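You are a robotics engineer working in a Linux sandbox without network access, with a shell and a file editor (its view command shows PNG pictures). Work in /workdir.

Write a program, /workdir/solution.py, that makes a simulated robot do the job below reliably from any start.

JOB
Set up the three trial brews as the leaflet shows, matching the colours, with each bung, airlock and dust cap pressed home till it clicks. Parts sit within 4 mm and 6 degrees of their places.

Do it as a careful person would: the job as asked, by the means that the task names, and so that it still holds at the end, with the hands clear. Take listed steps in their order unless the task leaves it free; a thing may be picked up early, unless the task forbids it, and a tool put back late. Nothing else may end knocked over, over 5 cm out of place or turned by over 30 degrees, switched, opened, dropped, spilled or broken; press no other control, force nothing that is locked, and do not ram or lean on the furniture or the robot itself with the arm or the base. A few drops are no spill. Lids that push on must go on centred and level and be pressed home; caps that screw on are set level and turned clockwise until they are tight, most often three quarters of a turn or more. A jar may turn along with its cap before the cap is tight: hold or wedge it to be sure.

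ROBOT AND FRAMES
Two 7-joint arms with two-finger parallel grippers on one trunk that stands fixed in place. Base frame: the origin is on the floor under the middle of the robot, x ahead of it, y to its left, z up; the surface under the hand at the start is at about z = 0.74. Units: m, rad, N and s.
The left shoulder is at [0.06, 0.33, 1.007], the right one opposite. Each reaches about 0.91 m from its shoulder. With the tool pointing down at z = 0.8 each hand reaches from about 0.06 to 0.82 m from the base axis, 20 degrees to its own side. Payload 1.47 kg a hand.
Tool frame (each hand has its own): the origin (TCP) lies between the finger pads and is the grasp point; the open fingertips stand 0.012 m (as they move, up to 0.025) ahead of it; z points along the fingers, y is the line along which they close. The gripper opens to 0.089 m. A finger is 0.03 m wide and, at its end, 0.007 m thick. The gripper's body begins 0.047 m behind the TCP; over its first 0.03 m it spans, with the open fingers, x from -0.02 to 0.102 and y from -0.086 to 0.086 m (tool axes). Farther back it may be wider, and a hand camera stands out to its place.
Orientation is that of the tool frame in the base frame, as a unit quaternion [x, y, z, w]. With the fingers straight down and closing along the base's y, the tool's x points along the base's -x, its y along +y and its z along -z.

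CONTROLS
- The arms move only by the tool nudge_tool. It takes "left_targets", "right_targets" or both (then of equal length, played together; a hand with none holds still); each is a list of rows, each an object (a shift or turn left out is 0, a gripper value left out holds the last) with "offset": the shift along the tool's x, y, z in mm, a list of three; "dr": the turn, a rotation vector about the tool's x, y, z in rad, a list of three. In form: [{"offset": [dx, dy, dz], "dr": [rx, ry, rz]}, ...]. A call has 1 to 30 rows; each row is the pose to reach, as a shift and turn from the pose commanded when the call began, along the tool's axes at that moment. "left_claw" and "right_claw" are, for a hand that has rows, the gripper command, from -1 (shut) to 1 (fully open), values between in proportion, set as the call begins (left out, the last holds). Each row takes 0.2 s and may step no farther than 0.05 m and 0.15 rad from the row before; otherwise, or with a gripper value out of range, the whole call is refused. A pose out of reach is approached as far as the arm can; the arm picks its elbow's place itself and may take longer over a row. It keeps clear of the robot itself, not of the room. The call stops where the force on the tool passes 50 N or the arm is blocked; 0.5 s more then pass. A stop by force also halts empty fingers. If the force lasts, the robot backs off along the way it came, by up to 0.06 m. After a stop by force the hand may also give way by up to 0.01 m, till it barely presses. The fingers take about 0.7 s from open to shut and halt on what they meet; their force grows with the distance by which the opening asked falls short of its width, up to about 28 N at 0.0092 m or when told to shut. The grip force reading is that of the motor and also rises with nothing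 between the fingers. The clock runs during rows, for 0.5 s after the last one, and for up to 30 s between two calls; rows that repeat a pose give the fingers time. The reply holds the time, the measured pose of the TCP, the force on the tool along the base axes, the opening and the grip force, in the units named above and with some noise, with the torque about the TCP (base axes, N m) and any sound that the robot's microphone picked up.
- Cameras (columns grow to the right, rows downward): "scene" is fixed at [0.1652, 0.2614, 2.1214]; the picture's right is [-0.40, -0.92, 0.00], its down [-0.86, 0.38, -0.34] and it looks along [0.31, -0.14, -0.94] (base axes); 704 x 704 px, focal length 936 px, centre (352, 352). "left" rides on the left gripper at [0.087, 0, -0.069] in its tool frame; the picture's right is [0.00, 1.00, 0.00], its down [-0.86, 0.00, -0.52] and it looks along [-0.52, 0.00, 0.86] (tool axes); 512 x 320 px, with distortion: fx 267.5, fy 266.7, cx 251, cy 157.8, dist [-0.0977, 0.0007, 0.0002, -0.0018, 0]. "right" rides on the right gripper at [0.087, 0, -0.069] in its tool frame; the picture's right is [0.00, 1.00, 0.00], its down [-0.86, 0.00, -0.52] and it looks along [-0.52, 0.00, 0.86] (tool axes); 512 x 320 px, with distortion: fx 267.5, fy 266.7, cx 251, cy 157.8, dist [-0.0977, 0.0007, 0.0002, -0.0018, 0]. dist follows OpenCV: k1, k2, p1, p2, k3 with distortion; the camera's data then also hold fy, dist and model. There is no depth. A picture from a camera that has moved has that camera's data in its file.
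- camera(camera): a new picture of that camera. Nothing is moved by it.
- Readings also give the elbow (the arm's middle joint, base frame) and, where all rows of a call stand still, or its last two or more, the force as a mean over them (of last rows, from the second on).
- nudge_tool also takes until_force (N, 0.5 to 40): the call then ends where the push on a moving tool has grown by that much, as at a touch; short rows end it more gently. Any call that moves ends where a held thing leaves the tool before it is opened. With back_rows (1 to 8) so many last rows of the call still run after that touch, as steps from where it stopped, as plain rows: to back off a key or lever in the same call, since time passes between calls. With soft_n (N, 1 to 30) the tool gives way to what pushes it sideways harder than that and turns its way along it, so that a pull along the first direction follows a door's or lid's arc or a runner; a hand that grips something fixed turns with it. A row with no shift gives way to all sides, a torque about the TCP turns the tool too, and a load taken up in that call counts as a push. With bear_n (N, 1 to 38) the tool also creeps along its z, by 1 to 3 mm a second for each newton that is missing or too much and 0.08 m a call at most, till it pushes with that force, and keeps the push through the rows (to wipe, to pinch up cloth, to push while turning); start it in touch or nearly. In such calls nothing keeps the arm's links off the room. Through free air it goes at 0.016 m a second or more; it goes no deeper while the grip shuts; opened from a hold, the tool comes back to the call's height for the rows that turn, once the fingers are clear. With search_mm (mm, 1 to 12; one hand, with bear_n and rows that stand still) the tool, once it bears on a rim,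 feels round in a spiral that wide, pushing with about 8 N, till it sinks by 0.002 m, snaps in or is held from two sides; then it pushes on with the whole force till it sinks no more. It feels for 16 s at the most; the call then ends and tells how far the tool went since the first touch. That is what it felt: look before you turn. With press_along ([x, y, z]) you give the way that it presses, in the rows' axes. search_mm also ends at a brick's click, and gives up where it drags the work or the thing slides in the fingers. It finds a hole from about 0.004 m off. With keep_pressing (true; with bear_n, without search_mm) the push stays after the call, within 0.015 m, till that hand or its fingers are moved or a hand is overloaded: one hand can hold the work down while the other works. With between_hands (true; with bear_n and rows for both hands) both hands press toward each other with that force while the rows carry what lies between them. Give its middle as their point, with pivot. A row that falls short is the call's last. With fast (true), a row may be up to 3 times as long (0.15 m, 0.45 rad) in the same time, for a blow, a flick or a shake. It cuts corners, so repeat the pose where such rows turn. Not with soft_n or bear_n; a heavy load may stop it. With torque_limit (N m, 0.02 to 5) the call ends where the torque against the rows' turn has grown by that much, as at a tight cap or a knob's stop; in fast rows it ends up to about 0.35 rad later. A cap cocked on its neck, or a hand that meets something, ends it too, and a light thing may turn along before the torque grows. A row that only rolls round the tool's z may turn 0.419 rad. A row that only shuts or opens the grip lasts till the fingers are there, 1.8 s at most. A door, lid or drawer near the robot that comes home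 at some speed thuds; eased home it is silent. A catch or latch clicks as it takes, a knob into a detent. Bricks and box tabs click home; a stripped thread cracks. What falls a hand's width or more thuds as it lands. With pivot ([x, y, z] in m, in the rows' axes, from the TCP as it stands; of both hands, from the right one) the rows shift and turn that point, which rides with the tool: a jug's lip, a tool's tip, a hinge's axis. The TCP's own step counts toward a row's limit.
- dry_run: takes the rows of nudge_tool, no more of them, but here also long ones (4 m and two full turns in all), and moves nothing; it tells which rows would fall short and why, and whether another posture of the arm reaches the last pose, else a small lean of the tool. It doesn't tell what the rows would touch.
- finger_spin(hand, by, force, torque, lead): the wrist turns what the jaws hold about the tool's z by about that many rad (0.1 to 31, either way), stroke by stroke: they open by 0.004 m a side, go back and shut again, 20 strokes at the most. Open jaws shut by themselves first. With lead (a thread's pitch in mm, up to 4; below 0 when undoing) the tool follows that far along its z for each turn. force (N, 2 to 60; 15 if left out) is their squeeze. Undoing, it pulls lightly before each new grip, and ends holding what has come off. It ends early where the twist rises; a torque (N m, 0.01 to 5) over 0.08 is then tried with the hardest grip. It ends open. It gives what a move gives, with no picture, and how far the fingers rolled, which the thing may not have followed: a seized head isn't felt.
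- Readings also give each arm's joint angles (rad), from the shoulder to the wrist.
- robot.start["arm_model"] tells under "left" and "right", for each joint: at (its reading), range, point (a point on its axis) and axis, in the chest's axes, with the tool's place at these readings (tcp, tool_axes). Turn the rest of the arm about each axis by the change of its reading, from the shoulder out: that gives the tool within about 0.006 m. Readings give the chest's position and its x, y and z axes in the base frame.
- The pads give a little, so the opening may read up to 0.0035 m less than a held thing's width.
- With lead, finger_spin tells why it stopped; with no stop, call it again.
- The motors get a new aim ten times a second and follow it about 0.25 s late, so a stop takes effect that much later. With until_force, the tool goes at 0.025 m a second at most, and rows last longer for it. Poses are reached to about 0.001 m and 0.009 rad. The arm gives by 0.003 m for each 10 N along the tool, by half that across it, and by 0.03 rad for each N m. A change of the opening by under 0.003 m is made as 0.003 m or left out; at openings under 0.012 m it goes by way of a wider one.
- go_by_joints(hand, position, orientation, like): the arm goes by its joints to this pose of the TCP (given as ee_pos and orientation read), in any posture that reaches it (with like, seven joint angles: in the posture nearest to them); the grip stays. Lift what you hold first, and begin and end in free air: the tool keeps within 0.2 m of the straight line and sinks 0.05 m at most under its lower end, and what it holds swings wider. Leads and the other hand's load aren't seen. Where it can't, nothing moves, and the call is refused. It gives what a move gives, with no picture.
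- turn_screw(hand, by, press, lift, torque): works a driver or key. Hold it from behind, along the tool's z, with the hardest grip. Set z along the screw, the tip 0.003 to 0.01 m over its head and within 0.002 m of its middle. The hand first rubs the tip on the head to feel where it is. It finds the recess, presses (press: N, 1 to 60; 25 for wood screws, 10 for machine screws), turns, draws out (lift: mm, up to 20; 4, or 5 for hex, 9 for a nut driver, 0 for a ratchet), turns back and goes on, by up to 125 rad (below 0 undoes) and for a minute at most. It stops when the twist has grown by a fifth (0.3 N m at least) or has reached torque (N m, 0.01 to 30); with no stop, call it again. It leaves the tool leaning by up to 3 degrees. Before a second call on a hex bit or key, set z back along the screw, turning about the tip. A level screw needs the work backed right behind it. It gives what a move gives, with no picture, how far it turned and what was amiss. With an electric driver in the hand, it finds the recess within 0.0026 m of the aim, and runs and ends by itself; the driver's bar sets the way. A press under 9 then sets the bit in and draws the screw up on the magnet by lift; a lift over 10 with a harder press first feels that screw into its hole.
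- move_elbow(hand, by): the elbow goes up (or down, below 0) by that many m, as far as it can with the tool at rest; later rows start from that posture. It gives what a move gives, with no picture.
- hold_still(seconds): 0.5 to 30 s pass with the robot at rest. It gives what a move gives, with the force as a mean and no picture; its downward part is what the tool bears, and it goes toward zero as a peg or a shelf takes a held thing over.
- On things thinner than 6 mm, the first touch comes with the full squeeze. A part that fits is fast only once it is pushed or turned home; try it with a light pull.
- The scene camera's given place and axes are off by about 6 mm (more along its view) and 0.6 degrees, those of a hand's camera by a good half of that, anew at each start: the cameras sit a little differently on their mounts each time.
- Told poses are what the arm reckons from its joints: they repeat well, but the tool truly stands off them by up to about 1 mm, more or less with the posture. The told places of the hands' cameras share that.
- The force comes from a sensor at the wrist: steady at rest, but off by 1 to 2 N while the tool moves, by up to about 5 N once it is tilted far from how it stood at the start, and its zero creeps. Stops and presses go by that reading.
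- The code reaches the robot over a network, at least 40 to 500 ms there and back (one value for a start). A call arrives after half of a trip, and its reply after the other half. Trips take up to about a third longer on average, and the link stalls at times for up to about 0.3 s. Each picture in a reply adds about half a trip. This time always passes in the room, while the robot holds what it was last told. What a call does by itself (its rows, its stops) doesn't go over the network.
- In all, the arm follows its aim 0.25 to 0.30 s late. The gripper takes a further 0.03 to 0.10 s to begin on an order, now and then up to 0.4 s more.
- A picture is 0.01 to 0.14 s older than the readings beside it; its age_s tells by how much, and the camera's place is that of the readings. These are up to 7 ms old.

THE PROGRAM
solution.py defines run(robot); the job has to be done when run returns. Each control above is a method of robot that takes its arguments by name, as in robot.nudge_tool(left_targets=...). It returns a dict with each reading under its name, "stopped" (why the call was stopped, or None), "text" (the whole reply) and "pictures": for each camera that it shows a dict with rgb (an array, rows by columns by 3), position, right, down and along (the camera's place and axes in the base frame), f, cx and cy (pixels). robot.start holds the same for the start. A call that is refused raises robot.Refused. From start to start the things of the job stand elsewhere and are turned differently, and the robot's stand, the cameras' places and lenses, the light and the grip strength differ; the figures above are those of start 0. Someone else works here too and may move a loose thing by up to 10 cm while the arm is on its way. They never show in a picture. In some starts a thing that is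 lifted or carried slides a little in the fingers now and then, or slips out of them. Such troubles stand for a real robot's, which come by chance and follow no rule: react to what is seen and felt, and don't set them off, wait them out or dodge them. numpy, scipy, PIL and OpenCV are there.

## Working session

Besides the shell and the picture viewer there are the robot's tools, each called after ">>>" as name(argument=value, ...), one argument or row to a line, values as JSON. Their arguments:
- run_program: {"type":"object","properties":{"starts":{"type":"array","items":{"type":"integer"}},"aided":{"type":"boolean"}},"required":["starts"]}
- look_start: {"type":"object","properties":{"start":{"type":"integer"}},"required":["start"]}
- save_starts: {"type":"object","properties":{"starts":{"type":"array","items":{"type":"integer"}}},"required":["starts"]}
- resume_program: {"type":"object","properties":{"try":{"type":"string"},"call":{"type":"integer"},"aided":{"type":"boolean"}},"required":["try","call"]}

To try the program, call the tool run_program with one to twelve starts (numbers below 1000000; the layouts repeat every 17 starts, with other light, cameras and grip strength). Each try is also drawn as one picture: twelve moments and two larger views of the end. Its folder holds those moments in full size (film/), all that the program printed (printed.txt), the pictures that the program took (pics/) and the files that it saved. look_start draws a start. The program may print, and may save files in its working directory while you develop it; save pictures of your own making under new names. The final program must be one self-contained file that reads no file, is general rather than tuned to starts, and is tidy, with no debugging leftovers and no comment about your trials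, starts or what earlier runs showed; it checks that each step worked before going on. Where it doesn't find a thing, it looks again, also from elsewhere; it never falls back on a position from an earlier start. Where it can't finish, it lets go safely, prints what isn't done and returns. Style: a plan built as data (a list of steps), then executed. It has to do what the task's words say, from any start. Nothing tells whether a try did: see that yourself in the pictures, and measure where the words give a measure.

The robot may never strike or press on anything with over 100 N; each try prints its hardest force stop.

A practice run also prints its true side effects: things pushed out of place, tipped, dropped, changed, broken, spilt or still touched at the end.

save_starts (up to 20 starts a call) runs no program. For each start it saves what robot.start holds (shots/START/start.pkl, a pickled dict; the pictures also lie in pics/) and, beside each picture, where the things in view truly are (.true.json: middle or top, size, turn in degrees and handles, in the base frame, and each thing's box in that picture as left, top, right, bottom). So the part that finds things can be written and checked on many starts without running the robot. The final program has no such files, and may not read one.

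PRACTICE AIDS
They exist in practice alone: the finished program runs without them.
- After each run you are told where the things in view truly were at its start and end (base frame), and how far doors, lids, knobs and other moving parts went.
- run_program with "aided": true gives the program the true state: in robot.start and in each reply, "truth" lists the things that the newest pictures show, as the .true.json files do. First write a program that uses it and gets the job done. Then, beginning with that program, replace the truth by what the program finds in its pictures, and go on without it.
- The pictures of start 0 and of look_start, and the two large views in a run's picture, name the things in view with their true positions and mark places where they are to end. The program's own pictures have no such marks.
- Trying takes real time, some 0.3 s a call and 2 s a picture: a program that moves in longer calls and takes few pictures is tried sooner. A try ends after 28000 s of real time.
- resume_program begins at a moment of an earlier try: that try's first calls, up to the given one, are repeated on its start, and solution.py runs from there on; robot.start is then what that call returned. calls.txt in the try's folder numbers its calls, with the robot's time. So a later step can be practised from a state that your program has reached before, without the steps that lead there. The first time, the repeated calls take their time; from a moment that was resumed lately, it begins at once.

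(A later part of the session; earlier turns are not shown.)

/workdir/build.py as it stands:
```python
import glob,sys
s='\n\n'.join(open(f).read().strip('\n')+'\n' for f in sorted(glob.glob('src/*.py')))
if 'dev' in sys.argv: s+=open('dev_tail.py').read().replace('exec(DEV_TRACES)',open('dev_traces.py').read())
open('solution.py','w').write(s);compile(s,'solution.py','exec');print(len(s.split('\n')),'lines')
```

```bash
cd /workdir && ls && wc -l src/* && python3 build.py && cp solution.py final_C.py && wc -l solution.py && diff final_B.py final_C.py
```

```text
br.py
build.py
c1.py
c2.py
cal.pkl
cv_.py
data.py
dev_tail.py
dev_traces.py
dump.py
dump2.py
e.py
e1.py
e2.py
e3.py
e4.py
ed.py
endpics.py
exp1.py
exp2.py
exp3_tail.py
exp4_tail.py
exp5_tail.py
exp6_tail.py
exp_lib.py
final_A.py
final_B.py
fing.py
fits.pkl
gtb.pkl
ho.py
ih.py
inhand.py
lay.py
ld.py
m0.txt
m1.txt
m2.txt
mock
mock.py
model10.py
mont.py
o0.txt
o1.txt
p1.py
p2.py
p3.py
p4.py
p5.py
p6.py
pics
probe.py
probe_tail.py
pts.pkl
pv.py
px.pkl
q.py
q10.py
q11.py
q12.py
q13.py
q14.py
q15.py
q16.py
q17.py
q18.py
q19.py
q2.py
q20.py
q21.py
q22.py
q23.py
q24.py
q25.py
q26.py
q27.py
q28.py
q3.py
q4.py
q5.py
q6.py
r1.py
replay.py
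resume_tail.py
runs
s3.pkl
seq.py
shots
sm.py
snap.py
snap17.py
solution.py
src
src_026
src_028
src_031
st.py
start0
t.py
t2.py
t3.py
tplan.py
tscene.py
v
   121 src/a_geom.py
   229 src/b_kinds.py
    86 src/c_kin.py
   224 src/d_view.py
   194 src/e_fit.py
   174 src/f_find.py
   142 src/g_parts.py
   205 src/h_arm.py
   142 src/i_scene.py
   182 src/j_plan.py
   529 src/k_job.py
  2228 total
2239 lines
2238 solution.py
1290c1290
<         """Tool poses, and balls that cover the arm from the elbow to the wrist."""
---
>         """Tool poses, and balls that cover the arm from the elbow to the wrist. The two arms are mirror images."""
1293,1295c1293,1297
<         middles = [elbow + share * (wrist - elbow) for share in (0, 0.25, 0.5, 0.75)]
<         middles += [wrist + side * 0.05 * axes[:, 5] for side in (-1, 1)]
<         return tools, np.stack(middles, 1), np.array([0.085, 0.08, 0.07, 0.07, 0.068, 0.068])
---
>         outward, back, across = np.swapaxes(axes[:, 3:6], 0, 1) * np.sign(self.kinematics.shoulder[1])
>         balls = ((elbow, 0.085), (elbow + 0.075 * outward, 0.062), (wrist + 0.265 * back + 0.07 * outward, 0.06),
>                  (wrist + 0.265 * back, 0.06), (wrist + 0.18 * back, 0.065), (wrist + 0.1 * back + 0.03 * across, 0.065),
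>                  (wrist - 0.05 * across, 0.068), (wrist + 0.05 * across, 0.068))
>         return tools, np.stack([middle for middle, _ in balls], 1), np.array([radius for _, radius in balls])
1390c1392,1393
<         self.fixtures = [Box.between((0.85, -1, 0), (1.5, 1, 1.01))]
---
>         self.fixtures = [Box.between((0.85, -1, 0), (1.5, 1, 1.01)), Box.between((-1, 0.55, 0), (2, 2, 2.5)),
>                          Box.between((-1, -2, 0), (2, -0.66, 2.5))]
1588,1592c1591,1594
< @lru_cache
< def presses(kind):
<     """Tool poses, in a part's frame, with the fingertips on the middle of its top."""
<     leans = np.radians((0, 15, 30, 45))
<     return [Hold(pose(axes, kind.height * UP - axes @ (-0.016 * (lean > 0), 0, fingertip(PRESSING_GAP))), PRESSING_GAP,
---
> def presses(degrees):
>     """Tool poses with the fingertips on top of the origin, at leans up to some degrees."""
>     leans = np.radians(np.arange(0, degrees + 1, 15))
>     return [Hold(pose(axes, -axes @ (-0.016 * (lean > 0), 0, fingertip(PRESSING_GAP))), PRESSING_GAP,
1715a1718
> STROKE = 0.06               # of the fingertips over a part that they draw into the open
1760c1763
<         """Looks over the whole table with both hands; each further time from other places."""
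---
>         """Looks over the whole table with both hands; each further time from other places, and from further in if a wall is close."""
1766c1769,1770
<                 for x, y, azimuth, lean in spot + scatter * self.random.normal(size=(4, 4)) * np.arange(3, -1, -1)[:, None] / 3:
---
>                 for share in np.linspace(0, 1, 4):
>                     x, y, azimuth, lean = spot + (1 - share) * scatter * self.random.normal(size=4) + (0, 0.09 * share, 0, 0)
1960c1964
<         """Moves the nearest neighbour of a part out of its way."""
---
>         """Moves the nearest neighbour of a part out of its way, or else the part itself."""
1964c1968,1994
<         raise Trouble(f"there is no way to take the {part}")
---
>         self.draw_out(part)
> 
>     def draw_out(self, part):
>         """Rolls or drags a low part a little towards the open and the robot, with the fingertips on top of it."""
>         around, ways = self.scene.furniture() + self.scene.parts(without=part), heading(circle(24))
>         middles, radii = part.balls()
>         way = ways[np.argmax(clearance(around, middles + 0.5 * STROKE * ways[:, None], radii, 0.03)
>                              + 0.03 * ways @ unit(self.nearer(part.middle).kinematics.shoulder - part.middle))]
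>         frames = pose(position=(*(part.middle - 0.3 * part.kind.radius * way)[:2], part.highest)) @ SPINS
> 
>         def clear_stroke(reach):
>             ends = shifted(reach.tool, STROKE * np.array([way / 2, way]))
>             postures, reached = reach.arm.kinematics.follow(ends, [reach.posture] * 2)
>             return reached.all() and reach.arm.room(postures, self.things(reach.arm, without=part))[1].min() > 0.005
> 
>         for arm in self.arms:
>             arm.jaws(PRESSING_GAP)
>         found = list(filter(clear_stroke, self.reach_top(part, frames, presses(75), 0.0)))
>         if not found or part.highest > TABLE + 0.07:
>             raise Trouble(f"there is no way to take the {part}")
>         reach, arm = found[0], found[0].arm
>         self.send(arm, reach.posture)
>         if arm.line(shifted(reach.tool, -0.008 * UP), step=0.004, until_force=TOUCH_FORCE):
>             arm.line(shifted(arm.tool, -0.002 * UP))
>             arm.line(shifted(arm.tool, STROKE * way - 0.001 * UP), step=0.01)
>             self.scene.loose[part.kind, part.colour] = part.moved(pose(position=0.5 * STROKE * way))
>         arm.rise(reach.way)
2062,2063c2092,2093
<     def reach_top(self, colour, frames, options, spare):
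<         """The best way for either hand to reach the top of a brew."""
---
>     def reach_top(self, part, frames, options, spare):
>         """The ways for either hand to reach the top of a part or a brew, the best first."""
2065,2066c2095,2096
<                  for reach in reaches(arm, frames, options, self.things(arm, without=self.scene.brew(colour)),
<                                       self.scene.floor, [], openings=((spare, 0.0),))]
---
>                  for reach in reaches(arm, frames, options, self.things(arm, without=part), self.scene.floor, [],
>                                       openings=((spare, 0.0),))]
2068,2069c2098,2099
<             raise Trouble(f"there is no way to reach the {colour} brew")
<         return min(found, key=lambda reach: reach.cost)
---
>             raise Trouble(f"there is no way to reach the {part}")
>         return sorted(found, key=lambda reach: reach.cost)
2076c2106
<         reach = self.reach_top(cap.colour, frames, [hold for hold in holds(CAP) if hold.use == FOR_ALL], WIDE_OPEN)
---
>         reach = self.reach_top(self.scene.brew(cap.colour), frames, [hold for hold in holds(CAP) if hold.use == FOR_ALL], WIDE_OPEN)[0]
2086c2116
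<         reach = self.reach_top(colour, seat.frame @ SPINS, presses(kind), 0.0)
---
>         reach = self.reach_top(self.scene.brew(colour), pose(position=seat.top) @ SPINS, presses(45), 0.0)[0]
```

```bash
cd /workdir && for d in runs/037_start*; do echo "== $d"; grep -n -i -E "draw|setback|wall|survey" $d/log.txt | head -30; done
```

```text
== runs/037_start170
1:   0     0 survey 
3:  41    70 = survey missing [] cam [[2.5, 2.6, -5.2, 2.2, -3.4, -2.2], [5.7, 0.6, -3.6, -8.4, -2.7, 6.5]]
6:  47   122 survey 
7:  86   188 = survey missing [] cam [[2.5, 2.6, -5.2, 2.2, -3.4, -2.2], [5.7, 0.6, -3.6, -8.4, -2.7, 6.5]]
13:  97   227   draw_out blue bottle at [0.468, 0.671, 0.769] lean 89.6 az 180 | ERR [0.6, -0.4, -0.1] tilt 90
18: 117   264   draw_out blue bottle at [0.463, 0.658, 0.769] lean 89.5 az 180 | ERR [0.4, 0.4, -0.1] tilt 90
== runs/037_start178
1:   0     0 survey 
3:  42    66 = survey missing [] cam [[2.3, 3.1, -5.2, 4.1, 3.8, 3.6], [-0.3, -3.9, 4.8, -3.6, -3.0, -4.8]]
6:  50   111 survey 
7:  89   171 = survey missing [] cam [[2.3, 3.1, -5.2, 4.1, 3.8, 3.6], [-0.3, -3.9, 4.8, -3.6, -3.0, -4.8]]
== runs/037_start182
1:   0     0 survey 
3:  40    58 = survey missing [] cam [[-0.5, 0.3, -9.2, -2.2, 5.3, -3.2], [0.2, 1.0, 2.3, -2.3, -1.3, -5.7]]
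6:  46   106 survey 
7:  86   164 = survey missing [] cam [[-0.5, 0.3, -9.2, -2.2, 5.3, -3.2], [0.2, 1.0, 2.3, -2.3, -1.3, -5.7]]
```

```bash
cd /workdir && cat runs/037_start170/log.txt | cut -c1-200 | head -50; cp -r src src_038; cat solution.py | sed -n 1,30p
```

```text
   0     0 survey 
  41    70  = solve 12 views [[2.5, 2.6, -5.2, 2.2, -3.4, -2.2], [5.7, 0.6, -3.6, -8.4, -2.7, 6.5]]
  41    70 = survey missing [] cam [[2.5, 2.6, -5.2, 2.2, -3.4, -2.2], [5.7, 0.6, -3.6, -8.4, -2.7, 6.5]]
  45   119 shove stopped in row 30 (left hand): the force on the tool changed by as much as was asked; the commanded pose now lies on the row's line, as far along as the tool got [0.464 0.622 0.792]
  46   121 shove stopped in row 1 (left hand): the force on the tool changed by as much as was asked; the commanded pose now lies on the row's line, as far along as the tool got [0.465 0.622 0.792]
  47   122 survey 
  86   188 = survey missing [] cam [[2.5, 2.6, -5.2, 2.2, -3.4, -2.2], [5.7, 0.6, -3.6, -8.4, -2.7, 6.5]]
  86   188 ['red bottle at [0.757, 0.399, 0.818] lean 0.0 az 0 | ERR [0.1, -0.5, 0.5] tilt 0', 'yellow bottle at [0.722, 0.251, 0.818] lean 0.0 az 0 | ERR [0.5, 0.5, 0.5] tilt 0', 'blue bottle at [0.4
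  86   188 place blue bottle
  86   188  = solve 12 views [[2.5, 2.6, -5.2, 2.2, -3.4, -2.2], [5.7, 0.6, -3.6, -8.4, -2.7, 6.5]]
  97   227  = prepare blue bottle at [0.468, 0.671, 0.769] lean 89.6 az 180 | ERR [0.6, -0.4, -0.1] tilt 90 cred 1.16  inf None
  97   227  make_room blue bottle
  97   227   draw_out blue bottle at [0.468, 0.671, 0.769] lean 89.6 az 180 | ERR [0.6, -0.4, -0.1] tilt 90
  99   231    = reach_top ['l fam(1.047,) c3.7(h2.4) lean60 az90 op22', 'l fam(1.309,) c4.2(h2.9) lean75 az105 op22']
 106   248  = solve 15 views [[2.2, 2.7, -4.7, 2.4, -3.1, -2.4], [5.6, 0.6, -3.4, -8.3, -2.6, 6.5]]
 117   264  = prepare blue bottle at [0.463, 0.658, 0.769] lean 89.5 az 180 | ERR [0.4, 0.4, -0.1] tilt 90 cred 1.32  inf None
 117   264  make_room blue bottle
 117   264   draw_out blue bottle at [0.463, 0.658, 0.769] lean 89.5 az 180 | ERR [0.4, 0.4, -0.1] tilt 90
 119   268    = reach_top ['l fam(0.785,) c2.7(h1.9) lean45 az120 op22', 'l fam(1.047,) c2.7(h2.4) lean60 az135 op22', 'l fam(1.309,) c3.3(h2.9) lean75 az135 op22']
 124   279  = solve 18 views [[2.2, 2.6, -4.5, 2.5, -2.9, -2.3], [5.6, 0.6, -3.3, -8.3, -2.6, 6.6]]
 146   313  = prepare blue bottle at [0.466, 0.64, 0.769] lean 89.7 az 178 | ERR [1.2, 0.5, -0.2] tilt 90 cred 1.39  2.9 l fam(0.04, 60, 1) c3.7(h1.2) lean41 az39 op74
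 158   333  = look_past blue bottle at [0.466, 0.64, 0.843] lean 89.8 az 177 | ERR [0.9, 0.5, 0.3] tilt 90 in hand [15.0, 0.4, 10.8] [ 0.867  0.    -0.498] gap 0.058
 158   333  = take gap 0.0580 in hand [15.0, 0.4, 10.8] [ 0.867  0.    -0.498]
 158   333  = replan l fam() c0.3(h0.0) lean60 az-30 op75
 163   343  = look_past blue bottle at [0.762, 0.107, 0.897] lean 0.2 az -166 | ERR [-1.0, -0.1, -0.9] tilt 0 in hand [15.0, 0.4, 10.8] [ 0.866  0.    -0.499] gap 0.058
 166   346  = look_past blue bottle at [0.727, 0.127, 0.897] lean 0.2 az -154 | ERR [-0.6, -0.2, -0.0] tilt 0 in hand [15.0, 0.4, 10.8] [ 0.866  0.    -0.5  ] gap 0.058
 171   355  = probe 3.8 off [1.1, -0.1] F [0.1, 0.4, -4.1]
 174   359  = probe 0.4 off [0.2, -0.3] F [0.6, 0.2, -4.3]
 179   365  = probe 2.8 off [1.7, 0.2] F [3.5, 1.1, -3.0]
 184   372  = probe 2.2 off [-0.7, -0.7] F [0.1, 0.0, -3.3]
 189   378  = probe 1.6 off [-0.0, 0.6] F [0.5, 1.8, -4.2]
 192   384  = probe 26.3 off [0.9, 0.0] F [0.8, 0.3, -2.7]
 194   386 place red bottle
 194   386  = solve 27 views [[2.2, 2.1, -4.5, 1.7, -3.0, -2.3], [5.6, 0.6, -3.4, -8.2, -2.5, 6.5]]
 207   408  = prepare red bottle at [0.758, 0.4, 0.818] lean 0.0 az 0 | ERR [1.4, 0.2, 0.5] tilt 0 cred 1.08  -0.7 l fam(0.116, 15, 1) c0.1(h0.0) lean15 az45 op48
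 218   426  = look_past red bottle at [0.76, 0.4, 0.893] lean 0.5 az 39 | ERR [1.9, -0.1, 1.6] tilt 0 in hand [-14.7, 0.5, 66.0] [ 0.266 -0.    -0.964] gap 0.0311
 218   426  = take gap 0.0311 in hand [-14.7, 0.5, 66.0] [ 0.266 -0.    -0.964]
 218   426  = replan l fam() c0.1(h0.0) lean15 az-15 op48
 223   433  = look_past red bottle at [0.668, 0.02, 0.931] lean 0.3 az 146 | ERR [1.0, -1.2, 1.7] tilt 1 in hand [-14.5, 0.5, 66.0] [ 0.263 -0.    -0.965] gap 0.0311
 227   438  = look_past red bottle at [0.552, -0.108, 0.896] lean 0.4 az 146 | ERR [0.7, -0.6, 1.4] tilt 1 in hand [-14.6, 0.5, 65.9] [ 0.262 -0.    -0.965] gap 0.0311
 232   448  = probe 24.2 off [0.0, -0.7] F [-0.1, 0.7, -2.7]
 234   452 place yellow bottle
 234   452  = solve 33 views [[2.1, 2.0, -4.2, 1.5, -3.0, -2.3], [5.7, 0.5, -3.2, -8.1, -2.6, 6.0]]
 243   468  = prepare yellow bottle at [0.723, 0.251, 0.818] lean 0.0 az 0 | ERR [1.0, 0.2, 0.5] tilt 0 cred 1.35  -0.6 l fam(0.116, 15, 1) c0.2(h0.0) lean15 az-60 op48
 254   486  = look_past yellow bottle at [0.723, 0.252, 0.892] lean 0.1 az 56 | ERR [0.8, 0.1, -0.1] tilt 0 in hand [-15.8, 0.0, 67.0] [ 0.258  0.    -0.966] gap 0.0316
 254   486  = take gap 0.0316 in hand [-15.8, 0.0, 67.0] [ 0.258  0.    -0.966]
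 254   486  = replan l fam() c0.1(h0.0) lean15 az-75 op49
 257   489  = look_past yellow bottle at [0.702, 0.087, 0.897] lean 0.3 az 129 | ERR [0.6, -0.0, 0.6] tilt 1 in hand [-15.5, 0.1, 67.1] [ 0.255  0.    -0.967] gap 0.0316
 261   495  = look_past yellow bottle at [0.664, -0.005, 0.932] lean 0.9 az 111 | ERR [0.0, -0.2, 0.4] tilt 1 in hand [-15.1, 0.3, 67.1] [ 0.244  0.    -0.97 ] gap 0.0316
 264   503  = probe 25.8 off [0.4, -0.2] F [0.7, 1.0, -2.8]
import contextlib
import copy
import itertools
from dataclasses import dataclass, replace
from functools import lru_cache

import cv2
import numpy as np
from scipy import ndimage
from scipy.sparse.csgraph import dijkstra
from scipy.spatial import cKDTree
from scipy.spatial.distance import cdist
from scipy.spatial.transform import Rotation


class Trouble(Exception):
    """Something didn't work out; the step is tried again."""


class NoWay(Trouble):
    """A move can't be made; nothing has happened."""


FAULTS = (Trouble, ValueError, LookupError, cv2.error)              # the others come of pictures that give nothing to fit


# ----------------------------------------------------------------------------------------------
# Geometry
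# ----------------------------------------------------------------------------------------------
UP = np.array([0.0, 0.0, 1.0])
```

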